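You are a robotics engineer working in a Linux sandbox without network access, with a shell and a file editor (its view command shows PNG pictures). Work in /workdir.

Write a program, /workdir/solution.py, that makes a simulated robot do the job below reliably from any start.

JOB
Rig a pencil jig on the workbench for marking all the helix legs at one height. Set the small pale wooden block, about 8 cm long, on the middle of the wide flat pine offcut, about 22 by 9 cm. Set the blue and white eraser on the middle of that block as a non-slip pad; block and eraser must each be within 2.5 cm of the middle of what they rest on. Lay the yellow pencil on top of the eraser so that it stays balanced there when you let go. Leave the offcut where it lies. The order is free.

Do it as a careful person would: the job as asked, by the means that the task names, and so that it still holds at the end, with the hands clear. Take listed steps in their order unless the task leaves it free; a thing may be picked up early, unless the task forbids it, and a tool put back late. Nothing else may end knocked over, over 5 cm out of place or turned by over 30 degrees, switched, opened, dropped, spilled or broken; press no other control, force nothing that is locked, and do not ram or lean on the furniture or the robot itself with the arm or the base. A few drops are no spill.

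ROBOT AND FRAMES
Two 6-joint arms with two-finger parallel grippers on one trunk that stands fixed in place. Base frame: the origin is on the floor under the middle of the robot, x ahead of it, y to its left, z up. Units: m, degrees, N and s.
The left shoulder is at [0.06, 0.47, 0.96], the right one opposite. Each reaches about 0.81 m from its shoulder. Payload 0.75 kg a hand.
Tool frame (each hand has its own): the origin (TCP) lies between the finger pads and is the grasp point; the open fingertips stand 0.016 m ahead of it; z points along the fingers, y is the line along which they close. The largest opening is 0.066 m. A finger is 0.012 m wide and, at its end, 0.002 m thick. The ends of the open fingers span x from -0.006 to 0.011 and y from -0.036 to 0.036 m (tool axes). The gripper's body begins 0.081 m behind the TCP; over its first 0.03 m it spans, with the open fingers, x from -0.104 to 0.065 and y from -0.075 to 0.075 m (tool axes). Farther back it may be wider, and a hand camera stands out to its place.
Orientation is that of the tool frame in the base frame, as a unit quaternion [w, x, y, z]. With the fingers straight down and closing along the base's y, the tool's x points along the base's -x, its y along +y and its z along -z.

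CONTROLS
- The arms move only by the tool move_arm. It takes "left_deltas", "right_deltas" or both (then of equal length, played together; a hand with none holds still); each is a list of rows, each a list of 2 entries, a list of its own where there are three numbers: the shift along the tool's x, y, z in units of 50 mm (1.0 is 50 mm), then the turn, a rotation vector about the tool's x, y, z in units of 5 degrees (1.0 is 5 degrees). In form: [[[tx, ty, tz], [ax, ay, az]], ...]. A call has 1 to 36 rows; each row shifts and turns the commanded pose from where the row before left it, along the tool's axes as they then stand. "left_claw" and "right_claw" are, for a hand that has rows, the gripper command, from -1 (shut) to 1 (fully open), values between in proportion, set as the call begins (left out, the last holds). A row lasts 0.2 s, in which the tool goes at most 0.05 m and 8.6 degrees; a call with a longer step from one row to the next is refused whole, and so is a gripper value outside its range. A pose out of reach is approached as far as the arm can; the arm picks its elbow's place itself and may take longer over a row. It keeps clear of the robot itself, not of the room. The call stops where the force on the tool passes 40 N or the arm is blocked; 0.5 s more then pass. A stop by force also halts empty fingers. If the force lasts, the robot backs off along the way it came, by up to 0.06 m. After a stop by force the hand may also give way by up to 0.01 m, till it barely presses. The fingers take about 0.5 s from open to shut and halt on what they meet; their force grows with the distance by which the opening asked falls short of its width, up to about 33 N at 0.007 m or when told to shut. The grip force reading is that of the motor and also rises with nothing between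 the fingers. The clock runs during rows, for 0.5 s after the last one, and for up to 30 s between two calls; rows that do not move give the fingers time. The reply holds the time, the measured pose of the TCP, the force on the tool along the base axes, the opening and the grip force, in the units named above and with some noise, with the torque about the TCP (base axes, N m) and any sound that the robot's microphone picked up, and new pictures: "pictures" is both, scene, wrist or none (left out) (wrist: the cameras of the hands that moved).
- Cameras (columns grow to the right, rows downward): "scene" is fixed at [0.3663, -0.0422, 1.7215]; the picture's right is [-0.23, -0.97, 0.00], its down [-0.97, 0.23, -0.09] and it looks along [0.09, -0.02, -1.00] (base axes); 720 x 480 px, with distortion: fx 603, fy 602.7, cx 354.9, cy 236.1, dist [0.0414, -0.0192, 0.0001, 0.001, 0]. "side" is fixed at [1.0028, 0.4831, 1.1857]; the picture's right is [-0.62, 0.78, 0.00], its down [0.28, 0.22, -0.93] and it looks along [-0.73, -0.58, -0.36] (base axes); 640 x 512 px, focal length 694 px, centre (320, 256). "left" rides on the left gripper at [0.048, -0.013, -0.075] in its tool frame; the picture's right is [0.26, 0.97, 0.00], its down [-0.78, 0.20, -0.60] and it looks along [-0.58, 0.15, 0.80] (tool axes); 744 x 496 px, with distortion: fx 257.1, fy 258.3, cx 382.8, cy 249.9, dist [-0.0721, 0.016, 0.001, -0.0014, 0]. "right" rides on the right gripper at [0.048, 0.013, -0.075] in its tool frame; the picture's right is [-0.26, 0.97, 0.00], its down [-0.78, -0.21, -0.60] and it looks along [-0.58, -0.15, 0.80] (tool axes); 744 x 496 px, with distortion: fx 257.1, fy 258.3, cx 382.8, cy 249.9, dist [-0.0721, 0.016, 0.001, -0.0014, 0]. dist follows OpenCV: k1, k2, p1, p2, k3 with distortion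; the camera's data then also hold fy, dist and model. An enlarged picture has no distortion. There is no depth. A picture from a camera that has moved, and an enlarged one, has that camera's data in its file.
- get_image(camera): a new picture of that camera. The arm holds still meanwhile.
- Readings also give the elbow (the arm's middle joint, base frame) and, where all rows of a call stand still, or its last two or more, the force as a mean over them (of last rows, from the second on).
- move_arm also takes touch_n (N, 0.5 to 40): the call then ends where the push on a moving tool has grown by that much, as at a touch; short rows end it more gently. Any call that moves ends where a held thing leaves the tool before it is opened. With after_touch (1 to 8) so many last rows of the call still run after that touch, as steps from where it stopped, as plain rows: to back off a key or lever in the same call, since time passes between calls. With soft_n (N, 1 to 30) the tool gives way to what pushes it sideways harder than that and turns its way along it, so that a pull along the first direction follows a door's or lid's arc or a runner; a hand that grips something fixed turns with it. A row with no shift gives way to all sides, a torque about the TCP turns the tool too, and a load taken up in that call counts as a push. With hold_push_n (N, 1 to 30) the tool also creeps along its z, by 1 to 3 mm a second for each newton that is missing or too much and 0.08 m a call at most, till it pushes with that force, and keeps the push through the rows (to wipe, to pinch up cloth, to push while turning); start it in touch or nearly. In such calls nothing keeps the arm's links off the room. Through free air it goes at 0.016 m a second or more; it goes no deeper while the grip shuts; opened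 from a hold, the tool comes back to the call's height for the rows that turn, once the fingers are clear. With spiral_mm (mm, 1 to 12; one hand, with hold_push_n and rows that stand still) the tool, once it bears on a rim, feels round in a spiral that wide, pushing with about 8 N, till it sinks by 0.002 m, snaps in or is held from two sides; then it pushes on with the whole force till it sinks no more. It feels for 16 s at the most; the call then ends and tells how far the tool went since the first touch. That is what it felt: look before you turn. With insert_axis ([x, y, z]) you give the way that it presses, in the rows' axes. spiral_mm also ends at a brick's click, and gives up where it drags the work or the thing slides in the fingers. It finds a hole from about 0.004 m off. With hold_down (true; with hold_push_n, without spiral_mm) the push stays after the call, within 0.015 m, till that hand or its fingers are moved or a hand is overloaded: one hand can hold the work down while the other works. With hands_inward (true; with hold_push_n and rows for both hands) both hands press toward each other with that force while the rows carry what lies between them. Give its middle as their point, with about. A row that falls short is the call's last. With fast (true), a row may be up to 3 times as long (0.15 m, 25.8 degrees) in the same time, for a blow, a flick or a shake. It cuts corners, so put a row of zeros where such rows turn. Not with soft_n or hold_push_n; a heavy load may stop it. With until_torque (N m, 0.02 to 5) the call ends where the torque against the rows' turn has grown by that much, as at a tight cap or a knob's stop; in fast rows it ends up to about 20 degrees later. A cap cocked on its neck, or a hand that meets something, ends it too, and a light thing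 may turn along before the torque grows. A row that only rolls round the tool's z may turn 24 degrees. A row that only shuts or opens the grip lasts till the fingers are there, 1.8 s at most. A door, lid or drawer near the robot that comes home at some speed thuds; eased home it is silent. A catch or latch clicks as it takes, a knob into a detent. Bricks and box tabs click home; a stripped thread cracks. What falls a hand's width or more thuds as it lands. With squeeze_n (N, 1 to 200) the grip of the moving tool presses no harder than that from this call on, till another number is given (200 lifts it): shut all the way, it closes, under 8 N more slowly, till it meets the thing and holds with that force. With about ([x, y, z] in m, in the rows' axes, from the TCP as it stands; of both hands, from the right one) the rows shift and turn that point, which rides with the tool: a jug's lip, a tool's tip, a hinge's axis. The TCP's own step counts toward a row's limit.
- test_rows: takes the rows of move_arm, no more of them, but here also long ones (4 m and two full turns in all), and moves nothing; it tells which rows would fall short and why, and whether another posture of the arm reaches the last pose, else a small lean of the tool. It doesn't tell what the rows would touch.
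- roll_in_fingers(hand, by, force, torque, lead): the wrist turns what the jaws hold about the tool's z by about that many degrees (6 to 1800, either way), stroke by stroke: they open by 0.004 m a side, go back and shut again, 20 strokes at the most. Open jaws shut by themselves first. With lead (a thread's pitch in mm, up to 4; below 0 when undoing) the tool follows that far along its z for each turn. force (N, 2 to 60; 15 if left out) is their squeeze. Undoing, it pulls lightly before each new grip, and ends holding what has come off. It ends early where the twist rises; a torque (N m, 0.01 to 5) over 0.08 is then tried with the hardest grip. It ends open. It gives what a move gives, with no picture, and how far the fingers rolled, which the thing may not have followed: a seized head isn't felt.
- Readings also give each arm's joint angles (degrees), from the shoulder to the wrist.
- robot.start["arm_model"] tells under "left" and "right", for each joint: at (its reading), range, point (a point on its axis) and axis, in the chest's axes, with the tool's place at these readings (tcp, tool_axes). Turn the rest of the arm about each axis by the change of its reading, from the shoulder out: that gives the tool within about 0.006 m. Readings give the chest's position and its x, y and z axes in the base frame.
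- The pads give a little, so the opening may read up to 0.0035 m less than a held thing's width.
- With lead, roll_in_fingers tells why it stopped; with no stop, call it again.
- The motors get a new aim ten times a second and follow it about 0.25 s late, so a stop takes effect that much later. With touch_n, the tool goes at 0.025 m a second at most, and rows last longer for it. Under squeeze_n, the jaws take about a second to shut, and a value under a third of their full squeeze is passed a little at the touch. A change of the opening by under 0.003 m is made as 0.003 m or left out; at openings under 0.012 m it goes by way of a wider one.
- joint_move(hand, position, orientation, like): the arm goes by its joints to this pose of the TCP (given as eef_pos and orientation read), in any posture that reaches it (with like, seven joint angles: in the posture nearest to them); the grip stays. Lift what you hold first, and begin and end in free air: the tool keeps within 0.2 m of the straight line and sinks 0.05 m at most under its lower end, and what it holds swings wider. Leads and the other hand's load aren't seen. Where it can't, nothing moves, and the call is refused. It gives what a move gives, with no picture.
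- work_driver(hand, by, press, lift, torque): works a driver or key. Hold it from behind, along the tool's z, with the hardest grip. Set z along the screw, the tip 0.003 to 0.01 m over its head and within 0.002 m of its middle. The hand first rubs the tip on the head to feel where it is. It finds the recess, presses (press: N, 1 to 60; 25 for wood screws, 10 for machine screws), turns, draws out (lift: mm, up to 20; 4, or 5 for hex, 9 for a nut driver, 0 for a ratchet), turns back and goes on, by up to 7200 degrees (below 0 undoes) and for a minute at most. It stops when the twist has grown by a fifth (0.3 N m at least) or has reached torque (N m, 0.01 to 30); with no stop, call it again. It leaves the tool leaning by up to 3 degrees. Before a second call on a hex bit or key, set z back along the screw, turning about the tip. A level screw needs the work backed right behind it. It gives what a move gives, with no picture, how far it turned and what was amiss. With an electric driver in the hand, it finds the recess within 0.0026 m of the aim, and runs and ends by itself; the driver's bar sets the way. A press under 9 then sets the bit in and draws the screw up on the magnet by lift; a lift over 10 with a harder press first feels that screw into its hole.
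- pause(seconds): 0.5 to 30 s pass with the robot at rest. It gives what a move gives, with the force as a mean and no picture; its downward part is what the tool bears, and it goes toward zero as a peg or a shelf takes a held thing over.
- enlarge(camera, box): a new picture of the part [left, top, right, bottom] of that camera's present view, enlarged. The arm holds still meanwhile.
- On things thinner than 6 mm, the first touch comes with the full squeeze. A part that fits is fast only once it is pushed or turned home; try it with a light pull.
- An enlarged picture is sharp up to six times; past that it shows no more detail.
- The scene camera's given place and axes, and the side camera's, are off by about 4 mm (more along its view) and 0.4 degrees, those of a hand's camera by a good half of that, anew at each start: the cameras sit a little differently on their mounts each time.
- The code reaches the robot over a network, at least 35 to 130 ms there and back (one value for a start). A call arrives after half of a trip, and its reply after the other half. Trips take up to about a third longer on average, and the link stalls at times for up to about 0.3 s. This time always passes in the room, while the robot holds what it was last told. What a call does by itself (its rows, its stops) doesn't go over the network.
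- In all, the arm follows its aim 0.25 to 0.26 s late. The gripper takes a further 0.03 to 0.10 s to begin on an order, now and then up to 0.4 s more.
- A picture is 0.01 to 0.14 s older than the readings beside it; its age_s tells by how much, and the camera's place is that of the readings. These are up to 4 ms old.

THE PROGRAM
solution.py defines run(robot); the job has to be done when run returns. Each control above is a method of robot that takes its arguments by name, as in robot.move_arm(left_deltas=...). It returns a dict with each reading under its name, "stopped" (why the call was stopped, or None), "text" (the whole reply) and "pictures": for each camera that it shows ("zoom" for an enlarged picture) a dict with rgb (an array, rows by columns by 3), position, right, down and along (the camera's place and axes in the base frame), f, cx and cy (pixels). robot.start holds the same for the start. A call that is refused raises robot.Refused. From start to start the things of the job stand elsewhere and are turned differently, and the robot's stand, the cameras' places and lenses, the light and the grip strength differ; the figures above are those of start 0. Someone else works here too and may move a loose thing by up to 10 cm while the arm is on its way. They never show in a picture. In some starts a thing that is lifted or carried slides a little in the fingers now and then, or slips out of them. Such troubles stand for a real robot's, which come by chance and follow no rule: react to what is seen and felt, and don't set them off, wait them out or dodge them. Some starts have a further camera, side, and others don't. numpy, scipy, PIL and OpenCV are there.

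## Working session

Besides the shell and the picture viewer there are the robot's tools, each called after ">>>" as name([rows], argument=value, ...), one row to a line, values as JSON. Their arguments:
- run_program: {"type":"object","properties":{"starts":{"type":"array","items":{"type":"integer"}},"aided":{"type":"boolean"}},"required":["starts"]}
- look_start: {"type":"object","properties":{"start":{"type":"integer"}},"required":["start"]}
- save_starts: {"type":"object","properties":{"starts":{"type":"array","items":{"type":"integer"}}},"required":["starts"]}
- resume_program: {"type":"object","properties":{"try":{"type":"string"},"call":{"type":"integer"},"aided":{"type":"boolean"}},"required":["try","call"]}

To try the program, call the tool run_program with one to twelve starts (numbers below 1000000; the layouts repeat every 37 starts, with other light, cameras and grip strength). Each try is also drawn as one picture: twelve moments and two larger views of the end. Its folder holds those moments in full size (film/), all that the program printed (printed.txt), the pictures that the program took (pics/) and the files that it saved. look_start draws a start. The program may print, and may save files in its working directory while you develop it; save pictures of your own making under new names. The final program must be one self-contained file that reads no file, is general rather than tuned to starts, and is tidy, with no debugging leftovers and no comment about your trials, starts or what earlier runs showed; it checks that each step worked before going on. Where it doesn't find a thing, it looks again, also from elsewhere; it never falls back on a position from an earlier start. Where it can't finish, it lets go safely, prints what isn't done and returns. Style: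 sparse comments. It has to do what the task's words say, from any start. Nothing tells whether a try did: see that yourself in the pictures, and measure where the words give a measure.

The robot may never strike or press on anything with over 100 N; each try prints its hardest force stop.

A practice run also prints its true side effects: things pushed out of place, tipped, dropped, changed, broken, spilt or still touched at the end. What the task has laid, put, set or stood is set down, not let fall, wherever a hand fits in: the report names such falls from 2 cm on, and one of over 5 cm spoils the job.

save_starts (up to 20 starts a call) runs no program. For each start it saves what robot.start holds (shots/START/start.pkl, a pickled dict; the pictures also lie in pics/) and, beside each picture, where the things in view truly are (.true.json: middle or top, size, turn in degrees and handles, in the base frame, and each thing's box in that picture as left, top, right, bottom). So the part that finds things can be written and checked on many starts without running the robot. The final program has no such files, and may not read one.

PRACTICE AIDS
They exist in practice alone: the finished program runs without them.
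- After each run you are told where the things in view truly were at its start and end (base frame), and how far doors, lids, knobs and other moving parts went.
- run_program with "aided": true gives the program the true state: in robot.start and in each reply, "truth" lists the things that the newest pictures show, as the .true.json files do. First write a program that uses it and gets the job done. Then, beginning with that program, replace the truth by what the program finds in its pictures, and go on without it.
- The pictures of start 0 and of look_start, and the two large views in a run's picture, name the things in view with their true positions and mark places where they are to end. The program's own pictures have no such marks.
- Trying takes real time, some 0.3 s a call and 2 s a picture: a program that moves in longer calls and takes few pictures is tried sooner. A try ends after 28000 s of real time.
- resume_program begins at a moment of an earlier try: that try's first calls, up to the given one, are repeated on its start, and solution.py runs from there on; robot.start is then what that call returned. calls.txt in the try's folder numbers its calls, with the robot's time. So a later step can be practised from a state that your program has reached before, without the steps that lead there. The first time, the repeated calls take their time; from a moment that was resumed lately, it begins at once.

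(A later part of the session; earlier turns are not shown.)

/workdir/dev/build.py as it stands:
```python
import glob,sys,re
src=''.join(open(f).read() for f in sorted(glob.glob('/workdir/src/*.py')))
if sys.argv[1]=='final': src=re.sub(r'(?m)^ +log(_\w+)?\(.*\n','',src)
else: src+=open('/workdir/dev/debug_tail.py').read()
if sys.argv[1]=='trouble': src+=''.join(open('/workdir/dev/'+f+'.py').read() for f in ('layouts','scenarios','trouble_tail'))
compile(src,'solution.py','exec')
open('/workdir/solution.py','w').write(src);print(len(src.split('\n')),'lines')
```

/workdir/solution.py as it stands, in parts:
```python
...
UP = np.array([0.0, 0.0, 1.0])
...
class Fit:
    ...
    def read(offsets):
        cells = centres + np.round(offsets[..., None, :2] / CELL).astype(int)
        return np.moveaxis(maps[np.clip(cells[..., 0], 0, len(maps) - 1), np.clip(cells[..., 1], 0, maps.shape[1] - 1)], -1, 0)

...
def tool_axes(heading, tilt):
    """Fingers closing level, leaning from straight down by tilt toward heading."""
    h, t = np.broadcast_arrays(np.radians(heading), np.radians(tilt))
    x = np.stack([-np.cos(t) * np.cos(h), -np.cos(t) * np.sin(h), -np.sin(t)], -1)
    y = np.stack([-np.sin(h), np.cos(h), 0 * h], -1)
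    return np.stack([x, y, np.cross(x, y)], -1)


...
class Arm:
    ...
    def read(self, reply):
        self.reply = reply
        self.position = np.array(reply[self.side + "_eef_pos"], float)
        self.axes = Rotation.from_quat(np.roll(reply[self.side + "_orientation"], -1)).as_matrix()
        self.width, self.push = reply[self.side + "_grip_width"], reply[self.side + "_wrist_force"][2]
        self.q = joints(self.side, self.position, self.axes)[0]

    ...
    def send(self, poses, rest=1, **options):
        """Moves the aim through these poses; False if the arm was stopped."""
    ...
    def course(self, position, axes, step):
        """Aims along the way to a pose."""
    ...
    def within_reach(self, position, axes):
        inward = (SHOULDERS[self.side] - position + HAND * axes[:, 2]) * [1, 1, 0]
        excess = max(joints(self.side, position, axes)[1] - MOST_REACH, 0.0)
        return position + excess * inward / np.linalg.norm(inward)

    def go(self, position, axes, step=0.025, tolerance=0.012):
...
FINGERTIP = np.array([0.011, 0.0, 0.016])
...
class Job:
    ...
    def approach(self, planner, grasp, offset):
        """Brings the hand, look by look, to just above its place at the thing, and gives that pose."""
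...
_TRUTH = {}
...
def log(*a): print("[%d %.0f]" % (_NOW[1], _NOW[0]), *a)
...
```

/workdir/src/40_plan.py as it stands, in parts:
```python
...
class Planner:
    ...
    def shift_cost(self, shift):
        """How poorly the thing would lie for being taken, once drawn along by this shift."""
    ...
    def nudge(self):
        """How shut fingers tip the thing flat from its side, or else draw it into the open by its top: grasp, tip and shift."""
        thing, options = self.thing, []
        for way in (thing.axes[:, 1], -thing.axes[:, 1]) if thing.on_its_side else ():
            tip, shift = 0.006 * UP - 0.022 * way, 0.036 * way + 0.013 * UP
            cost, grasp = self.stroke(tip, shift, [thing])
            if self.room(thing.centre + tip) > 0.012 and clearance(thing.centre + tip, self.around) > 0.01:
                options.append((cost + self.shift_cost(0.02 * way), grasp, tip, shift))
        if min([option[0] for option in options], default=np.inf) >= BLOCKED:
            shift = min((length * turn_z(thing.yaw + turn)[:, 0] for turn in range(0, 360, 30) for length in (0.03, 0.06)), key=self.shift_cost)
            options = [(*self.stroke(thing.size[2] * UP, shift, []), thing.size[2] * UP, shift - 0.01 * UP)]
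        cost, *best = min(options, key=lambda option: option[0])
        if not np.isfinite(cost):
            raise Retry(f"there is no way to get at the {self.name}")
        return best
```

```bash
cd /workdir && grep -n "SURVEY\|PLAN\|FORCED\|Trouble\|nudged\|PLACED\|SLIDE" runs/015_start39/log.txt | cut -c1-280 | head -40
```

```text
24:[2 0] SURVEY offcut [0.52  0.104 0.81 ] 40 on bench [-2, 1, 1] | block [0.528 0.108 0.838] 10 on offcut [-1, 1, 0] | eraser [0.559 0.017 0.811] 236 on bench [-3, 1, 0] | pencil [0.471 0.293 0.804] 22 on bench [0, 1, 1]
25:[2 0] PLAN nudge eraser Grasp(side='right', heading=np.float64(37.5), tilt=np.float64(46.0), depth=np.float64(0.006), opening=0.0) [-0.0182  0.0123  0.006 ] [ 0.0298 -0.0202  0.013 ]
35:[13 339]   nudged [1.2 0.4 0. ] [-13.9, -13.9, 1.5]
64:[17 345] SURVEY offcut [0.52  0.104 0.81 ] 40 on bench [-2, 1, 1] | block [0.528 0.108 0.838] 10 on offcut [-1, 1, 0] | eraser [0.573 0.008 0.811] 230 on bench [-2, 2, 0] | pencil [0.471 0.293 0.804] 22 on bench [0, 1, 1]
65:[17 345] PLAN nudge eraser Grasp(side='right', heading=np.float64(60.0), tilt=np.float64(46.0), depth=np.float64(0.006), opening=0.0) [ 0.0169 -0.0141  0.006 ] [-0.0277  0.023   0.013 ]
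75:[28 367]   nudged [ 1.7 -1.5  1.3] [20.9, 15.4, -6.8]
104:[32 375] SURVEY offcut [0.52  0.104 0.81 ] 40 on bench [-2, 1, 1] | block [0.528 0.108 0.838] 10 on offcut [-1, 1, 0] | eraser [0.564 0.015 0.811] 225 on bench [-3, 1, 0] | pencil [0.471 0.293 0.804] 22 on bench [0, 1, 1]
105:[32 375] PLAN nudge eraser Grasp(side='right', heading=np.float64(60.0), tilt=np.float64(46.0), depth=np.float64(0.006), opening=0.0) [ 0.0156 -0.0155  0.006 ] [-0.0255  0.0254  0.013 ]
115:[43 396]   nudged [ 0.3  0.2 -0.3] [21.4, 15.5, -7.8]
144:[47 404] SURVEY offcut [0.52  0.104 0.81 ] 40 on bench [-2, 1, 1] | block [0.528 0.108 0.838] 10 on offcut [-1, 1, 0] | eraser [0.55  0.032 0.811] 226 on bench [-2, 2, 0] | pencil [0.471 0.293 0.804] 22 on bench [0, 1, 1]
145:[47 404] PLAN nudge eraser Grasp(side='right', heading=np.float64(60.0), tilt=np.float64(46.0), depth=np.float64(0.006), opening=0.0) [ 0.0157 -0.0154  0.006 ] [-0.0258  0.0252  0.013 ]
155:[58 426]   nudged [ 0.5 -0.1  0.8] [19.4, 16.0, -7.5]
184:[62 434] SURVEY offcut [0.52  0.104 0.81 ] 40 on bench [-2, 1, 1] | block [0.528 0.108 0.838] 10 on offcut [-1, 1, 0] | eraser [0.542 0.04  0.806] 224 on bench [-3, 2, 0] | pencil [0.471 0.293 0.804] 22 on bench [0, 1, 1]
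186:[62 434] PLAN nudge eraser Grasp(side='left', heading=np.float64(-30.0), tilt=np.float64(34.0), depth=np.float64(0.012), opening=0.0) [0.    0.    0.012] [-0.017  -0.0575 -0.01  ]
203:[80 464]   nudged [6.7 0.2 7.9] [-13.6, 21.0, 8.0]
232:[84 471] SURVEY offcut [0.52  0.104 0.81 ] 40 on bench [-2, 1, 1] | block [0.528 0.108 0.838] 10 on offcut [-1, 1, 0] | eraser [ 0.532 -0.014  0.806] 223 on bench [-2, 2, 0] | pencil [0.47  0.293 0.804] 22 on bench [-1, 1, 1]
234:[84 471] PLAN eraser right heading 43 skew 0 tilt 31 0.056 -> [ 0.47 -0.08  0.8 ] 120.0 False cross -70
289:[137 538] PLACED eraser err [-1.5  0.6 -2.5] yaw 1.0
320:[141 546] SURVEY offcut [0.52  0.104 0.81 ] 40 on bench [-2, 1, 1] | block [0.528 0.108 0.838] 10 on offcut [-1, 1, 0] | eraser [ 0.471 -0.081  0.806] 300 on bench [-2, 2, 0] | pencil [0.471 0.293 0.804] 22 on bench [0, 1, 1]
322:[141 546] PLAN eraser left heading -60 skew 0 tilt 40 0.056 -> [0.5277 0.1082 0.857 ] 0.0 True cross -10
375:[192 609] PLACED eraser err [ 1.2  2.8 -2.5] yaw -3.0
416:[196 614] SURVEY offcut [0.52  0.104 0.81 ] 40 on bench [-2, 1, 1] | block [0.528 0.108 0.838] 10 on offcut [-1, 1, 0] | eraser [0.527 0.106 0.863] 3 on block [-2, 2, 0] | pencil [0.471 0.293 0.804] 22 on bench [0, 1, 1]
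418:[196 614] PLAN pencil left heading 22 skew 0 tilt 25 0.036 -> [0.5273 0.1056 0.869 ] 0.0 True cross -3
443:[222 649] SLIDE [-1.1 -1.2 -0. ] q 0.66 true [-2. -1. 32.]
467:[244 671] PLACED pencil err [ 1.8  3.2 -1. ] yaw -3.0
512:[248 676] SURVEY offcut [0.52  0.104 0.81 ] 40 on bench [-2, 1, 1] | block [0.528 0.107 0.838] 10 on offcut [-2, 0, 0] | pencil [0.528 0.102 0.873] 3 on eraser [0, 1, 1] | eraser [0.528 0.105 0.863] 3 on block [-2, 1, 0]
```

View /workdir/runs/015_start39/film.png

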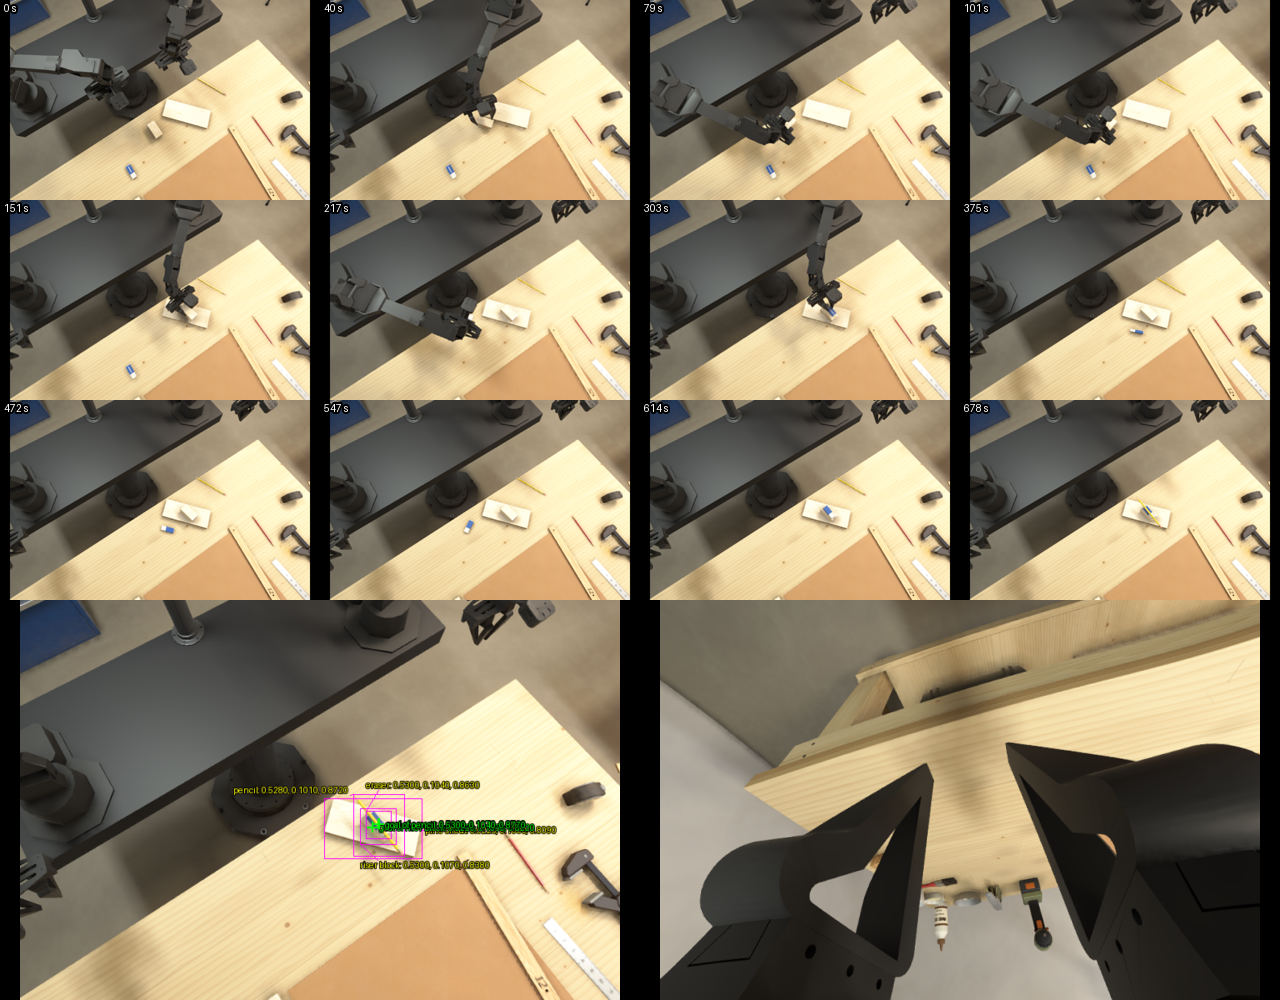

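```bash
cd /workdir && python dev/build.py debug && cat >> solution.py <<'E'
def nudge(self, planner):
    grasp, tip, shift = planner.nudge()
    thing, arm = planner.thing, self.arms[grasp.side]
    log("PLAN nudge", thing.name, grasp, tip, shift)
    goal, axes = self.approach(planner, grasp, lambda heading: tip - tool_axes(heading, grasp.tilt) @ FINGERTIP)
    del self.things[thing.name]
    arm.go(goal, axes, 0.004)
    way = shift * [1, 1, 0] / np.linalg.norm(shift[:2])
    c0 = None
    for pose in arm.course(arm.within_reach(arm.position + shift, axes), axes, 0.003):
        arm.send([pose], rest=0)
        self.robot.get_image(camera=arm.side)
        t = _TRUTH.get('eraser')
        if t and c0 is None: c0 = np.array(t['centre'])
        log("STEP", round((arm.position - goal) @ way * 1000, 1), round((arm.position - goal)[2] * 1000, 1), t and (round((t['centre'] - c0) @ way * 1000), t['size'], t['tilt'], t['yaw'], t['foot_top_z']))
Job.nudge = nudge
MOST_MOVES = 2
E
```

```text
1363 lines
```

>>> resume_program(try="014_start39", call=214, aided=true)

```text
start 39: the program ran to its end; ended at 398 s after 82 calls; force stops 0; side effects: none; picture: runs/016_start39/film.png
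truly, at the start (base frame, m): riser block middle [0.504, -0.068, 0.819], turned 0.0 degrees; pine offcut middle [0.522, 0.103, 0.809], turned 40.0 degrees; eraser middle [0.598, -0.257, 0.806], turned 0.0 degrees; pencil middle [0.471, 0.292, 0.803], turned -158.0 degrees
truly, at the end (base frame, m): riser block middle [0.529, 0.107, 0.838], turned -170.0 degrees; pine offcut middle [0.522, 0.103, 0.809], turned 40.0 degrees; eraser middle [0.569, 0.013, 0.811], turned -134.0 degrees; pencil middle [0.471, 0.292, 0.803], turned -158.0 degrees
truly, parts that move: first batten screw turns from 0 (shut) to 1800 (open) degrees: -0 at the start, -0 to -0 on the way, -0 at the end
Not done, or not seen to be done: eraser on the block, pencil on the eraser.
```

```bash
cd /workdir && grep -n "PLAN\|STEP\|LOOK\| go " runs/016_start39/log.txt | cut -c1-220 | head -60; ls runs/016_start39/pics | head -40 | tr '\n' ' '
```

```text
25:[2 0] PLAN nudge eraser Grasp(side='right', heading=np.float64(37.5), tilt=np.float64(46.0), depth=np.float64(0.006), opening=0.0) [-0.0182  0.0123  0.006 ] [ 0.0298 -0.0202  0.013 ]
26:[4 326]   go right err [ 1.6 -1.7 -2.8] reach 0.540 lag [ 0.13 -0.26 -0.45  1.74  0.12 -1.08] sag [ 0.  -0.7  0.   0.   0.   0. ] [-12.5, -17.3, -0.1] 0.0
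27:[5 326] LOOK eraser rot [-1.4 -0.4 -0.4] t [-0.  -0.5 -4.1] off 0.69 blo 0.60 pen 0.64 era 0.65 
28:[6 329]   go right err [ 0.6 -2.  -7.2] reach 0.550 lag [ 0.07 -0.21 -0.18  0.69 -0.57  0.06] sag [-0.02 -0.86 -0.05  1.59 -0.03 -0.96] [-11.9, -12.2, 3.7] 0.0
29:[7 329] LOOK eraser rot [-1.3 -0.3 -0.3] t [ 0.  -1.1 -4.4] off 0.72 blo 0.67 pen 0.68 era 0.61 
30:[8 331]   go right err [-0.1 -1.5 -4.6] reach 0.548 lag [ 0.34 -0.37  0.89  0.28 -1.36  0.33] sag [ 0.13 -1.25  0.11  0.84 -0.4  -0.06] [-0.4, -0.8, 5.1] 0.0
31:[9 331] LOOK eraser rot [-1.2 -0.6 -0.2] t [ 0.3 -0.6 -4.4] off 0.73 blo 0.62 pen 0.69 era 0.59 
32:[10 334]   go right err [-0.4 -0.2 -2.4] reach 0.548 lag [ 0.37 -0.32  0.65  0.26 -0.92  0.54] sag [ 0.18 -1.52  0.49  0.43 -1.19  0.21] [0.4, 0.4, 5.3] 0.0
33:[11 334] LOOK eraser rot [-1.3 -0.4 -0.1] t [ 0.7 -0.2 -4.5] off 0.67 blo 0.75 pen 0.69 era 0.64 
34:[12 336]   go right err [0.8 1.1 1.3] reach 0.549 lag [ 0.33 -0.32  0.1   0.44 -0.77  0.25] sag [ 0.21 -1.6   0.35  0.41 -0.93  0.42] [-10.8, -15.3, 4.4] 0.0
35:[14 337] STEP 3.8 2.1 (0, [0.062, 0.022, 0.012], 90, -125.0, [0.8, 0.822])
36:[16 338] STEP 6.4 2.9 (0, [0.062, 0.022, 0.012], 90, -125.0, [0.8, 0.822])
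37:[18 339] STEP 9.4 3.5 (0, [0.062, 0.022, 0.012], 90, -125.0, [0.8, 0.822])
38:[20 340] STEP 11.7 4.5 (0, [0.062, 0.022, 0.012], 90, -125.0, [0.8, 0.822])
39:[22 341] STEP 14.3 4.6 (1, [0.062, 0.022, 0.012], 90, -125.0, [0.8, 0.822])
40:[24 342] STEP 17.4 6.2 (5, [0.062, 0.022, 0.012], 90, -127.0, [0.8, 0.822])
41:[26 343] STEP 19.9 6.7 (6, [0.062, 0.022, 0.012], 90, -127.0, [0.8, 0.822])
42:[28 344] STEP 22.2 7.6 (9, [0.062, 0.022, 0.012], 90, -128.0, [0.8, 0.822])
43:[30 345] STEP 25.1 11.1 (11, [0.062, 0.022, 0.012], 90, -129.0, [0.8, 0.822])
44:[32 346] STEP 27.6 11.1 (13, [0.062, 0.022, 0.012], 90, -130.0, [0.8, 0.822])
45:[34 347] STEP 31.2 11.9 (16, [0.062, 0.022, 0.012], 90, -132.0, [0.8, 0.822])
46:[36 348] STEP 33.6 12.4 (19, [0.062, 0.022, 0.012], 90, -133.0, [0.8, 0.822])
47:[38 349] STEP 36.8 13.0 (21, [0.062, 0.022, 0.012], 89, -135.0, [0.8, 0.822])
48:[39 352]   go right err [0.7 0.1 3. ] reach 0.570 lag [ 0.07 -2.87  0.25  1.24 -0.61 -0.42] sag [ 0.21 -1.63  0.44  0.52 -0.73  0.25] [-0.7, 0.1, -8.1] 0.0
49:[40 356]   go right err [-1.2  4.4  7.7] reach 0.337 lag [-0.05 -0.59  0.25  0.05  0.24 -0.15] sag [ 0.17 -1.56  0.56  1.09 -0.76 -0.3 ] [10.3, -1.3, -0.5] 0.0
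77:[42 356] PLAN nudge eraser Grasp(side='right', heading=np.float64(60.0), tilt=np.float64(46.0), depth=np.float64(0.006), opening=0.0) [ 0.0156 -0.0155  0.006 ] [-0.0255  0.0254  0.013 ]
78:[44 366]   go right err [-0.2  0.6  7.8] reach 0.558 lag [ 0.26  0.03 -0.43  0.88  0.11 -0.36] sag [ 0.17 -1.56  0.56  1.09 -0.76 -0.3 ] [-19.4, -11.9, -1.0] 0.0
79:[45 366] LOOK eraser rot [-1.4  0.5  0.4] t [-0.1 -0.2 -6.3] off 0.73 blo 0.66 pen 0.65 era 0.56 
80:[46 369]   go right err [ 1.2  0.3 -1.5] reach 0.567 lag [ 0.25 -0.16  0.26  1.73 -0.45 -1.34] sag [ 0.13 -1.03 -0.03  0.87 -0.06 -0.26] [-20.0, -14.1, 2.2] 0.0
81:[47 369] LOOK eraser rot [-1.2  0.4  0.4] t [-0.7 -1.1 -6.3] off 0.71 blo 0.67 pen 0.69 era 0.59 
82:[48 371]   go right err [-1.1 -0.1 -2.3] reach 0.565 lag [ 0.03 -0.08  0.72  1.74 -0.58 -1.19] sag [ 0.1  -1.3   0.38  1.58 -0.28 -1.22] [3.3, 3.0, 5.7] 0.0
83:[49 371] LOOK eraser rot [-0.9  0.1  0.2] t [-1.  -0.6 -6.6] off 0.77 blo 0.50 pen 0.71 era 0.51 
84:[50 373]   go right err [ 0.2 -1.2 -3.4] reach 0.565 lag [ 0.18 -0.35  0.55  1.96 -0.69 -1.3 ] sag [ 0.08 -1.38  0.34  1.59 -0.41 -1.13] [-16.0, -10.3, 5.5] 0.0
85:[51 373] LOOK eraser rot [-0.8  0.5  0.4] t [-1.2 -0.6 -6.7] off 0.88 blo 0.83 pen 0.71 era 0.49 
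86:[52 375]   go right err [ 0.9 -0.6  1.5] reach 0.564 lag [ 0.32 -0.01  0.56  1.76 -0.36 -1.1 ] sag [ 0.13 -1.57  0.41  1.81 -0.52 -1.18] [3.1, 0.3, 5.5] 0.0
87:[54 376] STEP 1.5 0.5 (0, [0.062, 0.022, 0.012], 90, -135.0, [0.8, 0.822])
88:[56 377] STEP 5.1 3.9 (0, [0.062, 0.022, 0.012], 90, -135.0, [0.8, 0.822])
89:[58 378] STEP 7.4 3.9 (0, [0.062, 0.022, 0.012], 90, -135.0, [0.8, 0.822])
90:[60 379] STEP 10.8 4.5 (0, [0.062, 0.022, 0.012], 90, -135.0, [0.8, 0.822])
91:[62 380] STEP 12.7 6.5 (1, [0.062, 0.022, 0.012], 90, -136.0, [0.8, 0.822])
92:[64 381] STEP 14.4 6.8 (2, [0.062, 0.022, 0.012], 90, -137.0, [0.8, 0.822])
93:[66 382] STEP 17.9 8.9 (5, [0.062, 0.022, 0.012], 91, -137.0, [0.8, 0.822])
94:[68 383] STEP 21.2 9.9 (8, [0.062, 0.022, 0.012], 90, -136.0, [0.8, 0.822])
95:[70 384] STEP 23.7 10.4 (11, [0.062, 0.022, 0.012], 91, -136.0, [0.8, 0.822])
96:[72 385] STEP 27.2 12.0 (13, [0.062, 0.022, 0.012], 91, -135.0, [0.8, 0.822])
97:[74 386] STEP 29.4 12.5 (15, [0.062, 0.022, 0.012], 90, -134.0, [0.8, 0.822])
98:[76 387] STEP 32.3 14.0 (17, [0.062, 0.022, 0.012], 96, -134.0, [0.8, 0.823])
99:[78 388] STEP 35.1 14.0 (19, [0.062, 0.022, 0.012], 104, -134.0, [0.8, 0.824])
100:[79 391]   go right err [-1.6  1.6  1.8] reach 0.574 lag [ 0.13 -2.62  0.03  1.51 -0.38 -0.9 ] sag [ 0.16 -1.35  0.26  1.69 -0.32 -1.06] [-0.7, 0.0, -8.2] 0.0
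101:[80 396]   go right err [-0.4  5.6  7.5] reach 0.337 lag [-0.2  -0.65  0.29  0.27  0.31 -0.35] sag [ 0.07 -1.31  0.36  1.66 -0.46 -1.02] [11.9, -1.5, 2.1] 0.0
250_scene.json 250_scene.png 251_scene.json 251_scene.png 252_zoom.json 252_zoom.png 255_right.json 255_right.png 257_right.json 257_right.png 259_right.json 259_right.png 262_right.json 262_right.png 265_right.json 265_right.png 267_right.json 267_right.png 269_right.json 269_right.png 271_right.json 271_right.png 273_right.json 273_right.png 275_right.json 275_right.png 277_right.json 277_right.png 279_right.json 279_right.png 281_right.json 281_right.png 283_right.json 283_right.png 285_right.json 285_right.png 287_right.json 287_right.png 289_right.json 289_right.png 
```

```bash
cd /workdir && python - <<'E'
def sub(f,a,b,n=1):
    s=open(f).read(); assert s.count(a)==n,(f,a,s.count(a)); open(f,'w').write(s.replace(a,b))
P='src/40_plan.py'
sub(P,"tip, shift = 0.006 * UP - 0.022 * way, 0.036 * way + 0.013 * UP","tip, shift = 0.012 * UP - 0.022 * way, 0.052 * way + 0.014 * UP")
sub(P,"self.shift_cost(0.02 * way)","self.shift_cost(0.045 * way)")
E
python dev/build.py debug && cat >> solution.py <<'E'
MOST_MOVES = 2
E
```

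```text
1363 lines
```

>>> resume_program(try="014_start39", call=214, aided=true)

```text
start 39: the program ran to its end; ended at 423 s after 68 calls; force stops 0; side effects: none; picture: runs/017_start39/film.png
truly, at the start (base frame, m): riser block middle [0.504, -0.068, 0.819], turned 0.0 degrees; pine offcut middle [0.522, 0.103, 0.809], turned 40.0 degrees; eraser middle [0.598, -0.257, 0.806], turned 0.0 degrees; pencil middle [0.471, 0.292, 0.803], turned -158.0 degrees
truly, at the end (base frame, m): riser block middle [0.529, 0.107, 0.838], turned -170.0 degrees; pine offcut middle [0.522, 0.103, 0.809], turned 40.0 degrees; eraser middle [0.476, -0.081, 0.806], turned -61.0 degrees; pencil middle [0.471, 0.292, 0.803], turned -158.0 degrees
truly, parts that move: first batten screw turns from 0 (shut) to 1800 (open) degrees: -0 at the start, -0 to -0 on the way, -0 at the end
Not done, or not seen to be done: eraser on the block, pencil on the eraser.
```

```bash
cd /workdir && grep -n "SURVEY\|PLAN\|FORCED\|Trouble\|nudged\|PLACED\|SLIDE" runs/017_start39/log.txt | cut -c1-280 | head -40
```

```text
24:[2 0] SURVEY offcut [0.52  0.104 0.81 ] 40 on bench [-2, 1, 1] | block [0.528 0.108 0.838] 10 on offcut [-1, 1, 0] | eraser [0.559 0.017 0.811] 236 on bench [-3, 1, 0] | pencil [0.471 0.293 0.804] 22 on bench [0, 1, 1]
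25:[2 0] PLAN nudge eraser Grasp(side='right', heading=np.float64(37.5), tilt=np.float64(46.0), depth=np.float64(0.012), opening=0.0) [-0.0182  0.0123  0.012 ] [ 0.0431 -0.0291  0.014 ]
35:[13 341]   nudged [ 3.2 -1.2  0.1] [-17.1, -15.7, 3.3]
64:[17 348] SURVEY offcut [0.52  0.104 0.81 ] 40 on bench [-2, 1, 1] | block [0.528 0.108 0.838] 10 on offcut [-1, 1, 0] | eraser [0.579 0.001 0.806] 230 on bench [-3, 1, 0] | pencil [0.471 0.293 0.804] 22 on bench [0, 1, 1]
66:[17 348] PLAN eraser right heading 50 skew 0 tilt 43 0.056 -> [ 0.47 -0.08  0.8 ] 120.0 False cross -70
115:[64 411] PLACED eraser err [-2.5  0.6 -3.5] yaw 1.0
146:[68 420] SURVEY offcut [0.52  0.104 0.81 ] 40 on bench [-2, 1, 1] | block [0.528 0.108 0.838] 10 on offcut [-1, 1, 0] | eraser [ 0.473 -0.079  0.806] 300 on bench [-3, 2, 0] | pencil [0.471 0.293 0.804] 22 on bench [0, 1, 1]
```

```bash
cd /workdir && python dev/build.py trouble
```

```text
1415 lines
```

>>> run_program(starts=[37,38,39,41,74,75,76,77,78,79,80,81], aided=true)

```text
start 37: the program ran to its end; ended at 322 s after 246 calls; force stops 0; side effects: none; picture: runs/018_start37/film.png
truly, at the start (base frame, m): riser block middle [0.606, -0.089, 0.819], turned 0.0 degrees; pine offcut middle [0.52, 0.04, 0.809], turned 0.0 degrees; eraser middle [0.558, -0.21, 0.806], turned 0.0 degrees; pencil middle [0.48, 0.195, 0.803], turned -130.0 degrees
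truly, at the end (base frame, m): riser block middle [0.531, 0.033, 0.838], turned -34.0 degrees; pine offcut middle [0.52, 0.04, 0.809], turned 0.0 degrees; eraser middle [0.531, 0.026, 0.863], turned 139.0 degrees; pencil middle [0.527, 0.026, 0.872], turned 139.0 degrees; tape measure middle [0.74, 0.57, 0.833], turned 70.0 degrees
truly, parts that move: first batten screw turns from 0 (shut) to 1800 (open) degrees: -0 at the start, -0 to -0 on the way, -0 at the end; second batten screw turns from 0 (shut) to 1800 (open) degrees: 1440 at the start, 1440 to 1440 on the way, 1440 at the end; second screw shank slides from 0 (shut) to 14 (open) mm: 11.2 at the start, 11.2 to 11.2 on the way, 11.2 at the end; third screw shank slides from 0 (shut) to 14 (open) mm: 11.2 at the start, 11.2 to 11.2 on the way, 11.2 at the end
Trouble: forced drop of the block.
Trouble: the eraser isn't where it should be.
The jig is rigged.

start 38: the program ran to its end; ended at 385 s after 289 calls; force stops 0; side effects: none; picture: runs/018_start38/film.png
truly, at the start (base frame, m): riser block middle [0.637, -0.212, 0.819], turned 0.0 degrees; pine offcut middle [0.586, -0.05, 0.809], turned -2.0 degrees; eraser middle [0.468, -0.215, 0.806], turned 0.0 degrees; pencil middle [0.542, 0.143, 0.803], turned 146.0 degrees
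truly, at the end (base frame, m): riser block middle [0.589, -0.052, 0.838], turned 33.0 degrees; pine offcut middle [0.586, -0.05, 0.809], turned -2.0 degrees; eraser middle [0.589, -0.055, 0.863], turned 37.0 degrees; pencil middle [0.592, -0.054, 0.872], turned 35.0 degrees
truly, parts that move: first batten screw turns from 0 (shut) to 1800 (open) degrees: -0 at the start, -0 to -0 on the way, -0 at the end; second screw shank slides from 0 (shut) to 14 (open) mm: 11.2 at the start, 11.2 to 11.2 on the way, 11.2 at the end
Trouble: forced drop of the block.
Trouble: the block isn't where it should be.
The jig is rigged.

start 39: the program ran to its end; ended at 640 s after 451 calls; force stops 0; side effects: none; picture: runs/018_start39/film.png
truly, at the start (base frame, m): riser block middle [0.504, -0.068, 0.819], turned 0.0 degrees; pine offcut middle [0.522, 0.103, 0.809], turned 40.0 degrees; eraser middle [0.598, -0.257, 0.806], turned 0.0 degrees; pencil middle [0.471, 0.292, 0.803], turned -158.0 degrees
truly, at the end (base frame, m): riser block middle [0.528, 0.106, 0.838], turned -169.0 degrees; pine offcut middle [0.522, 0.103, 0.809], turned 40.0 degrees; eraser middle [0.532, 0.104, 0.863], turned -178.0 degrees; pencil middle [0.531, 0.103, 0.872], turned -177.0 degrees; tape measure middle [0.74, 0.57, 0.833], turned 70.0 degrees
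truly, parts that move: first batten screw turns from 0 (shut) to 1800 (open) degrees: -0 at the start, -0 to -0 on the way, -0 at the end; second screw shank slides from 0 (shut) to 14 (open) mm: 11.2 at the start, 11.2 to 11.2 on the way, 11.2 at the end; spare bar clamp sliding jaw slides from 0 (shut) to 178 (open) mm: 55 at the start, 55 to 55 on the way, 55 at the end; spare bar clamp trigger turns from 0 (shut) to 22 (open) degrees: -0 at the start, -0 to -0 on the way, -0 at the end; spare bar clamp release tab turns from 0 (shut) to 18 (open) degrees: -0 at the start, -0 to -0 on the way, -0 at the end
Trouble: forced drop of the block.
Trouble: forced drop of the eraser.
The jig is rigged.

start 41: the program ran to its end; ended at 228 s after 191 calls; force stops 0; side effects: none; picture: runs/018_start41/film.png
truly, at the start (base frame, m): riser block middle [0.497, -0.006, 0.819], turned 0.0 degrees; pine offcut middle [0.527, 0.151, 0.809], turned -9.0 degrees; eraser middle [0.443, 0.042, 0.806], turned 0.0 degrees; pencil middle [0.548, 0.317, 0.803], turned 149.0 degrees
truly, at the end (base frame, m): riser block middle [0.529, 0.144, 0.838], turned -17.0 degrees; pine offcut middle [0.527, 0.151, 0.809], turned -9.0 degrees; eraser middle [0.528, 0.139, 0.863], turned -28.0 degrees; pencil middle [0.522, 0.137, 0.872], turned 145.0 degrees
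Trouble: forced drop of the pencil.
The jig is rigged.

start 74: the program ran to its end; ended at 292 s after 236 calls; force stops 0; side effects: none; picture: runs/018_start74/film.png
truly, at the start (base frame, m): riser block middle [0.606, -0.089, 0.819], turned 0.0 degrees; pine offcut middle [0.52, 0.04, 0.809], turned 0.0 degrees; eraser middle [0.558, -0.21, 0.806], turned 0.0 degrees; pencil middle [0.48, 0.195, 0.803], turned -130.0 degrees; first batten screw middle [0.73, -0.3, 0.817], turned to -0.0 degrees (shut 0.0, open 1800.0)
truly, at the end (base frame, m): riser block middle [0.524, 0.034, 0.838], turned -32.0 degrees; pine offcut middle [0.52, 0.04, 0.809], turned 0.0 degrees; eraser middle [0.523, 0.029, 0.863], turned -41.0 degrees; pencil middle [0.521, 0.027, 0.872], turned 131.0 degrees
truly, parts that move: first batten screw turns from 0 (shut) to 1800 (open) degrees: -0 at the start, -0 to -0 on the way, -0 at the end; second batten screw turns from 0 (shut) to 1800 (open) degrees: 1440 at the start, 1440 to 1440 on the way, 1440 at the end; third batten screw turns from 0 (shut) to 1800 (open) degrees: 1440 at the start, 1440 to 1440 on the way, 1440 at the end; second screw shank slides from 0 (shut) to 14 (open) mm: 11.2 at the start, 11.2 to 11.2 on the way, 11.2 at the end
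Trouble: forced drop of the block.
The jig is rigged.

start 75: the program ran to its end; ended at 311 s after 239 calls; force stops 0; side effects: none; picture: runs/018_start75/film.png
truly, at the start (base frame, m): riser block middle [0.637, -0.212, 0.819], turned 0.0 degrees; pine offcut middle [0.586, -0.05, 0.809], turned -2.0 degrees; eraser middle [0.468, -0.215, 0.806], turned 0.0 degrees; pencil middle [0.542, 0.143, 0.803], turned 146.0 degrees
truly, at the end (base frame, m): riser block middle [0.593, -0.045, 0.838], turned 21.0 degrees; pine offcut middle [0.586, -0.05, 0.809], turned -2.0 degrees; eraser middle [0.589, -0.045, 0.863], turned 36.0 degrees; pencil middle [0.591, -0.045, 0.872], turned 35.0 degrees
truly, parts that move: first batten screw turns from 0 (shut) to 1800 (open) degrees: -0 at the start, -0 to -0 on the way, -0 at the end; second batten screw turns from 0 (shut) to 1800 (open) degrees: 1440 at the start, 1440 to 1440 on the way, 1440 at the end; second screw shank slides from 0 (shut) to 14 (open) mm: 11.2 at the start, 11.2 to 11.2 on the way, 11.2 at the end
Trouble: forced drop of the block.
The jig is rigged.

start 76: the program ran to its end; ended at 330 s after 246 calls; force stops 0; side effects: none; picture: runs/018_start76/film.png
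truly, at the start (base frame, m): riser block middle [0.504, -0.068, 0.819], turned 0.0 degrees; pine offcut middle [0.522, 0.103, 0.809], turned 40.0 degrees; eraser middle [0.598, -0.257, 0.806], turned 0.0 degrees; pencil middle [0.471, 0.292, 0.803], turned -158.0 degrees
truly, at the end (base frame, m): riser block middle [0.534, 0.108, 0.838], turned -177.0 degrees; pine offcut middle [0.522, 0.103, 0.809], turned 40.0 degrees; eraser middle [0.539, 0.11, 0.863], turned 173.0 degrees; pencil middle [0.537, 0.109, 0.872], turned 175.0 degrees; tape measure middle [0.74, 0.57, 0.833], turned 70.0 degrees
truly, parts that move: second batten screw turns from 0 (shut) to 1800 (open) degrees: 1440 at the start, 1440 to 1440 on the way, 1440 at the end; second screw shank slides from 0 (shut) to 14 (open) mm: 11.2 at the start, 11.2 to 11.2 on the way, 11.2 at the end; first batten screw turns from 0 (shut) to 1800 (open) degrees: -0 at the start, -0 to -0 on the way, -0 at the end
Trouble: forced drop of the block.
[192 264] STOPPED stopped in row 2 (left hand): the held thing left the tool; the commanded pose is now the measured one
Trouble: the eraser isn't in the fingers.
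The jig is rigged.

start 77: the program ran to its end; ended at 256 s after 190 calls; force stops 0; side effects: none; picture: runs/018_start77/film.png
truly, at the start (base frame, m): riser block middle [0.652, -0.134, 0.819], turned 0.0 degrees; pine offcut middle [0.492, 0.03, 0.809], turned 3.0 degrees; eraser middle [0.476, -0.057, 0.806], turned 0.0 degrees; pencil middle [0.472, 0.193, 0.803], turned 111.0 degrees
truly, at the end (base frame, m): riser block middle [0.498, 0.029, 0.838], turned 82.0 degrees; pine offcut middle [0.492, 0.03, 0.809], turned 3.0 degrees; eraser middle [0.502, 0.023, 0.863], turned 103.0 degrees; pencil middle [0.501, 0.022, 0.872], turned 102.0 degrees
truly, parts that move: first batten screw turns from 0 (shut) to 1800 (open) degrees: -0 at the start, -0 to -0 on the way, -0 at the end; second screw shank slides from 0 (shut) to 14 (open) mm: 11.2 at the start, 11.2 to 11.2 on the way, 11.2 at the end
Trouble: the eraser isn't where it should be.
Trouble: forced drop of the eraser.
The jig is rigged.

start 78: the program ran to its end; ended at 248 s after 187 calls; force stops 0; side effects: none; picture: runs/018_start78/film.png
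truly, at the start (base frame, m): riser block middle [0.497, -0.006, 0.819], turned 0.0 degrees; pine offcut middle [0.527, 0.151, 0.809], turned -9.0 degrees; eraser middle [0.443, 0.042, 0.806], turned 0.0 degrees; pencil middle [0.548, 0.317, 0.803], turned 149.0 degrees; sanding block middle [0.74, -0.72, 0.815], turned 10.0 degrees
truly, at the end (base frame, m): riser block middle [0.529, 0.141, 0.838], turned -19.0 degrees; pine offcut middle [0.527, 0.151, 0.809], turned -9.0 degrees; eraser middle [0.526, 0.139, 0.863], turned -25.0 degrees; pencil middle [0.521, 0.134, 0.872], turned 153.0 degrees
Trouble: the eraser isn't where it should be.
Trouble: forced drop of the pencil.
The jig is rigged.

start 79: the program ran to its end; ended at 455 s after 342 calls; force stops 0; side effects: none; picture: runs/018_start79/film.png
truly, at the start (base frame, m): riser block middle [0.48, -0.013, 0.819], turned 0.0 degrees; pine offcut middle [0.554, 0.188, 0.809], turned -96.0 degrees; eraser middle [0.566, -0.217, 0.806], turned 0.0 degrees; pencil middle [0.448, 0.237, 0.803], turned -79.0 degrees
truly, at the end (base frame, m): riser block middle [0.554, 0.188, 0.838], turned -46.0 degrees; pine offcut middle [0.555, 0.19, 0.809], turned -96.0 degrees; eraser middle [0.558, 0.187, 0.863], turned 126.0 degrees; pencil middle [0.565, 0.185, 0.872], turned -53.0 degrees
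truly, parts that move: first batten screw turns from 0 (shut) to 1800 (open) degrees: -0 at the start, -0 to -0 on the way, -0 at the end; second batten screw turns from 0 (shut) to 1800 (open) degrees: 1440 at the start, 1440 to 1440 on the way, 1440 at the end
Trouble: forced drop of the eraser.
Trouble: the fingers didn't shut on the eraser.
Trouble: the fingers didn't shut on the eraser.
Trouble: forced drop of the pencil.
The jig is rigged.

start 80: the program ran to its end; ended at 357 s after 293 calls; force stops 0; side effects: none; picture: runs/018_start80/film.png
truly, at the start (base frame, m): riser block middle [0.499, 0.108, 0.819], turned 0.0 degrees; pine offcut middle [0.518, 0.217, 0.809], turned 3.0 degrees; eraser middle [0.503, -0.139, 0.806], turned 0.0 degrees; pencil middle [0.474, 0.334, 0.803], turned 0.0 degrees; pencil middle [0.79, 0.505, 0.803], turned -5.0 degrees
truly, at the end (base frame, m): riser block middle [0.522, 0.213, 0.838], turned -16.0 degrees; pine offcut middle [0.518, 0.217, 0.809], turned 3.0 degrees; eraser middle [0.524, 0.209, 0.863], turned 156.0 degrees; pencil middle [0.528, 0.204, 0.872], turned -23.0 degrees
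truly, parts that move: second batten screw turns from 0 (shut) to 1800 (open) degrees: 1440 at the start, 1440 to 1440 on the way, 1440 at the end; second screw shank slides from 0 (shut) to 14 (open) mm: 11.2 at the start, 11.2 to 11.2 on the way, 11.2 at the end
Trouble: forced drop of the pencil.
The jig is rigged.

start 81: the program ran to its end; ended at 239 s after 181 calls; force stops 0; side effects: none; picture: runs/018_start81/film.png
truly, at the start (base frame, m): riser block middle [0.522, -0.01, 0.819], turned 0.0 degrees; pine offcut middle [0.519, 0.155, 0.809], turned 11.0 degrees; eraser middle [0.488, -0.079, 0.806], turned 0.0 degrees; pencil middle [0.558, 0.368, 0.803], turned 2.0 degrees; sanding block middle [0.74, -0.72, 0.815], turned 10.0 degrees
truly, at the end (base frame, m): riser block middle [0.521, 0.155, 0.838], turned 27.0 degrees; pine offcut middle [0.519, 0.155, 0.809], turned 11.0 degrees; eraser middle [0.52, 0.154, 0.863], turned -155.0 degrees; pencil middle [0.52, 0.153, 0.872], turned 25.0 degrees
Trouble: forced drop of the eraser.
The jig is rigged.
```

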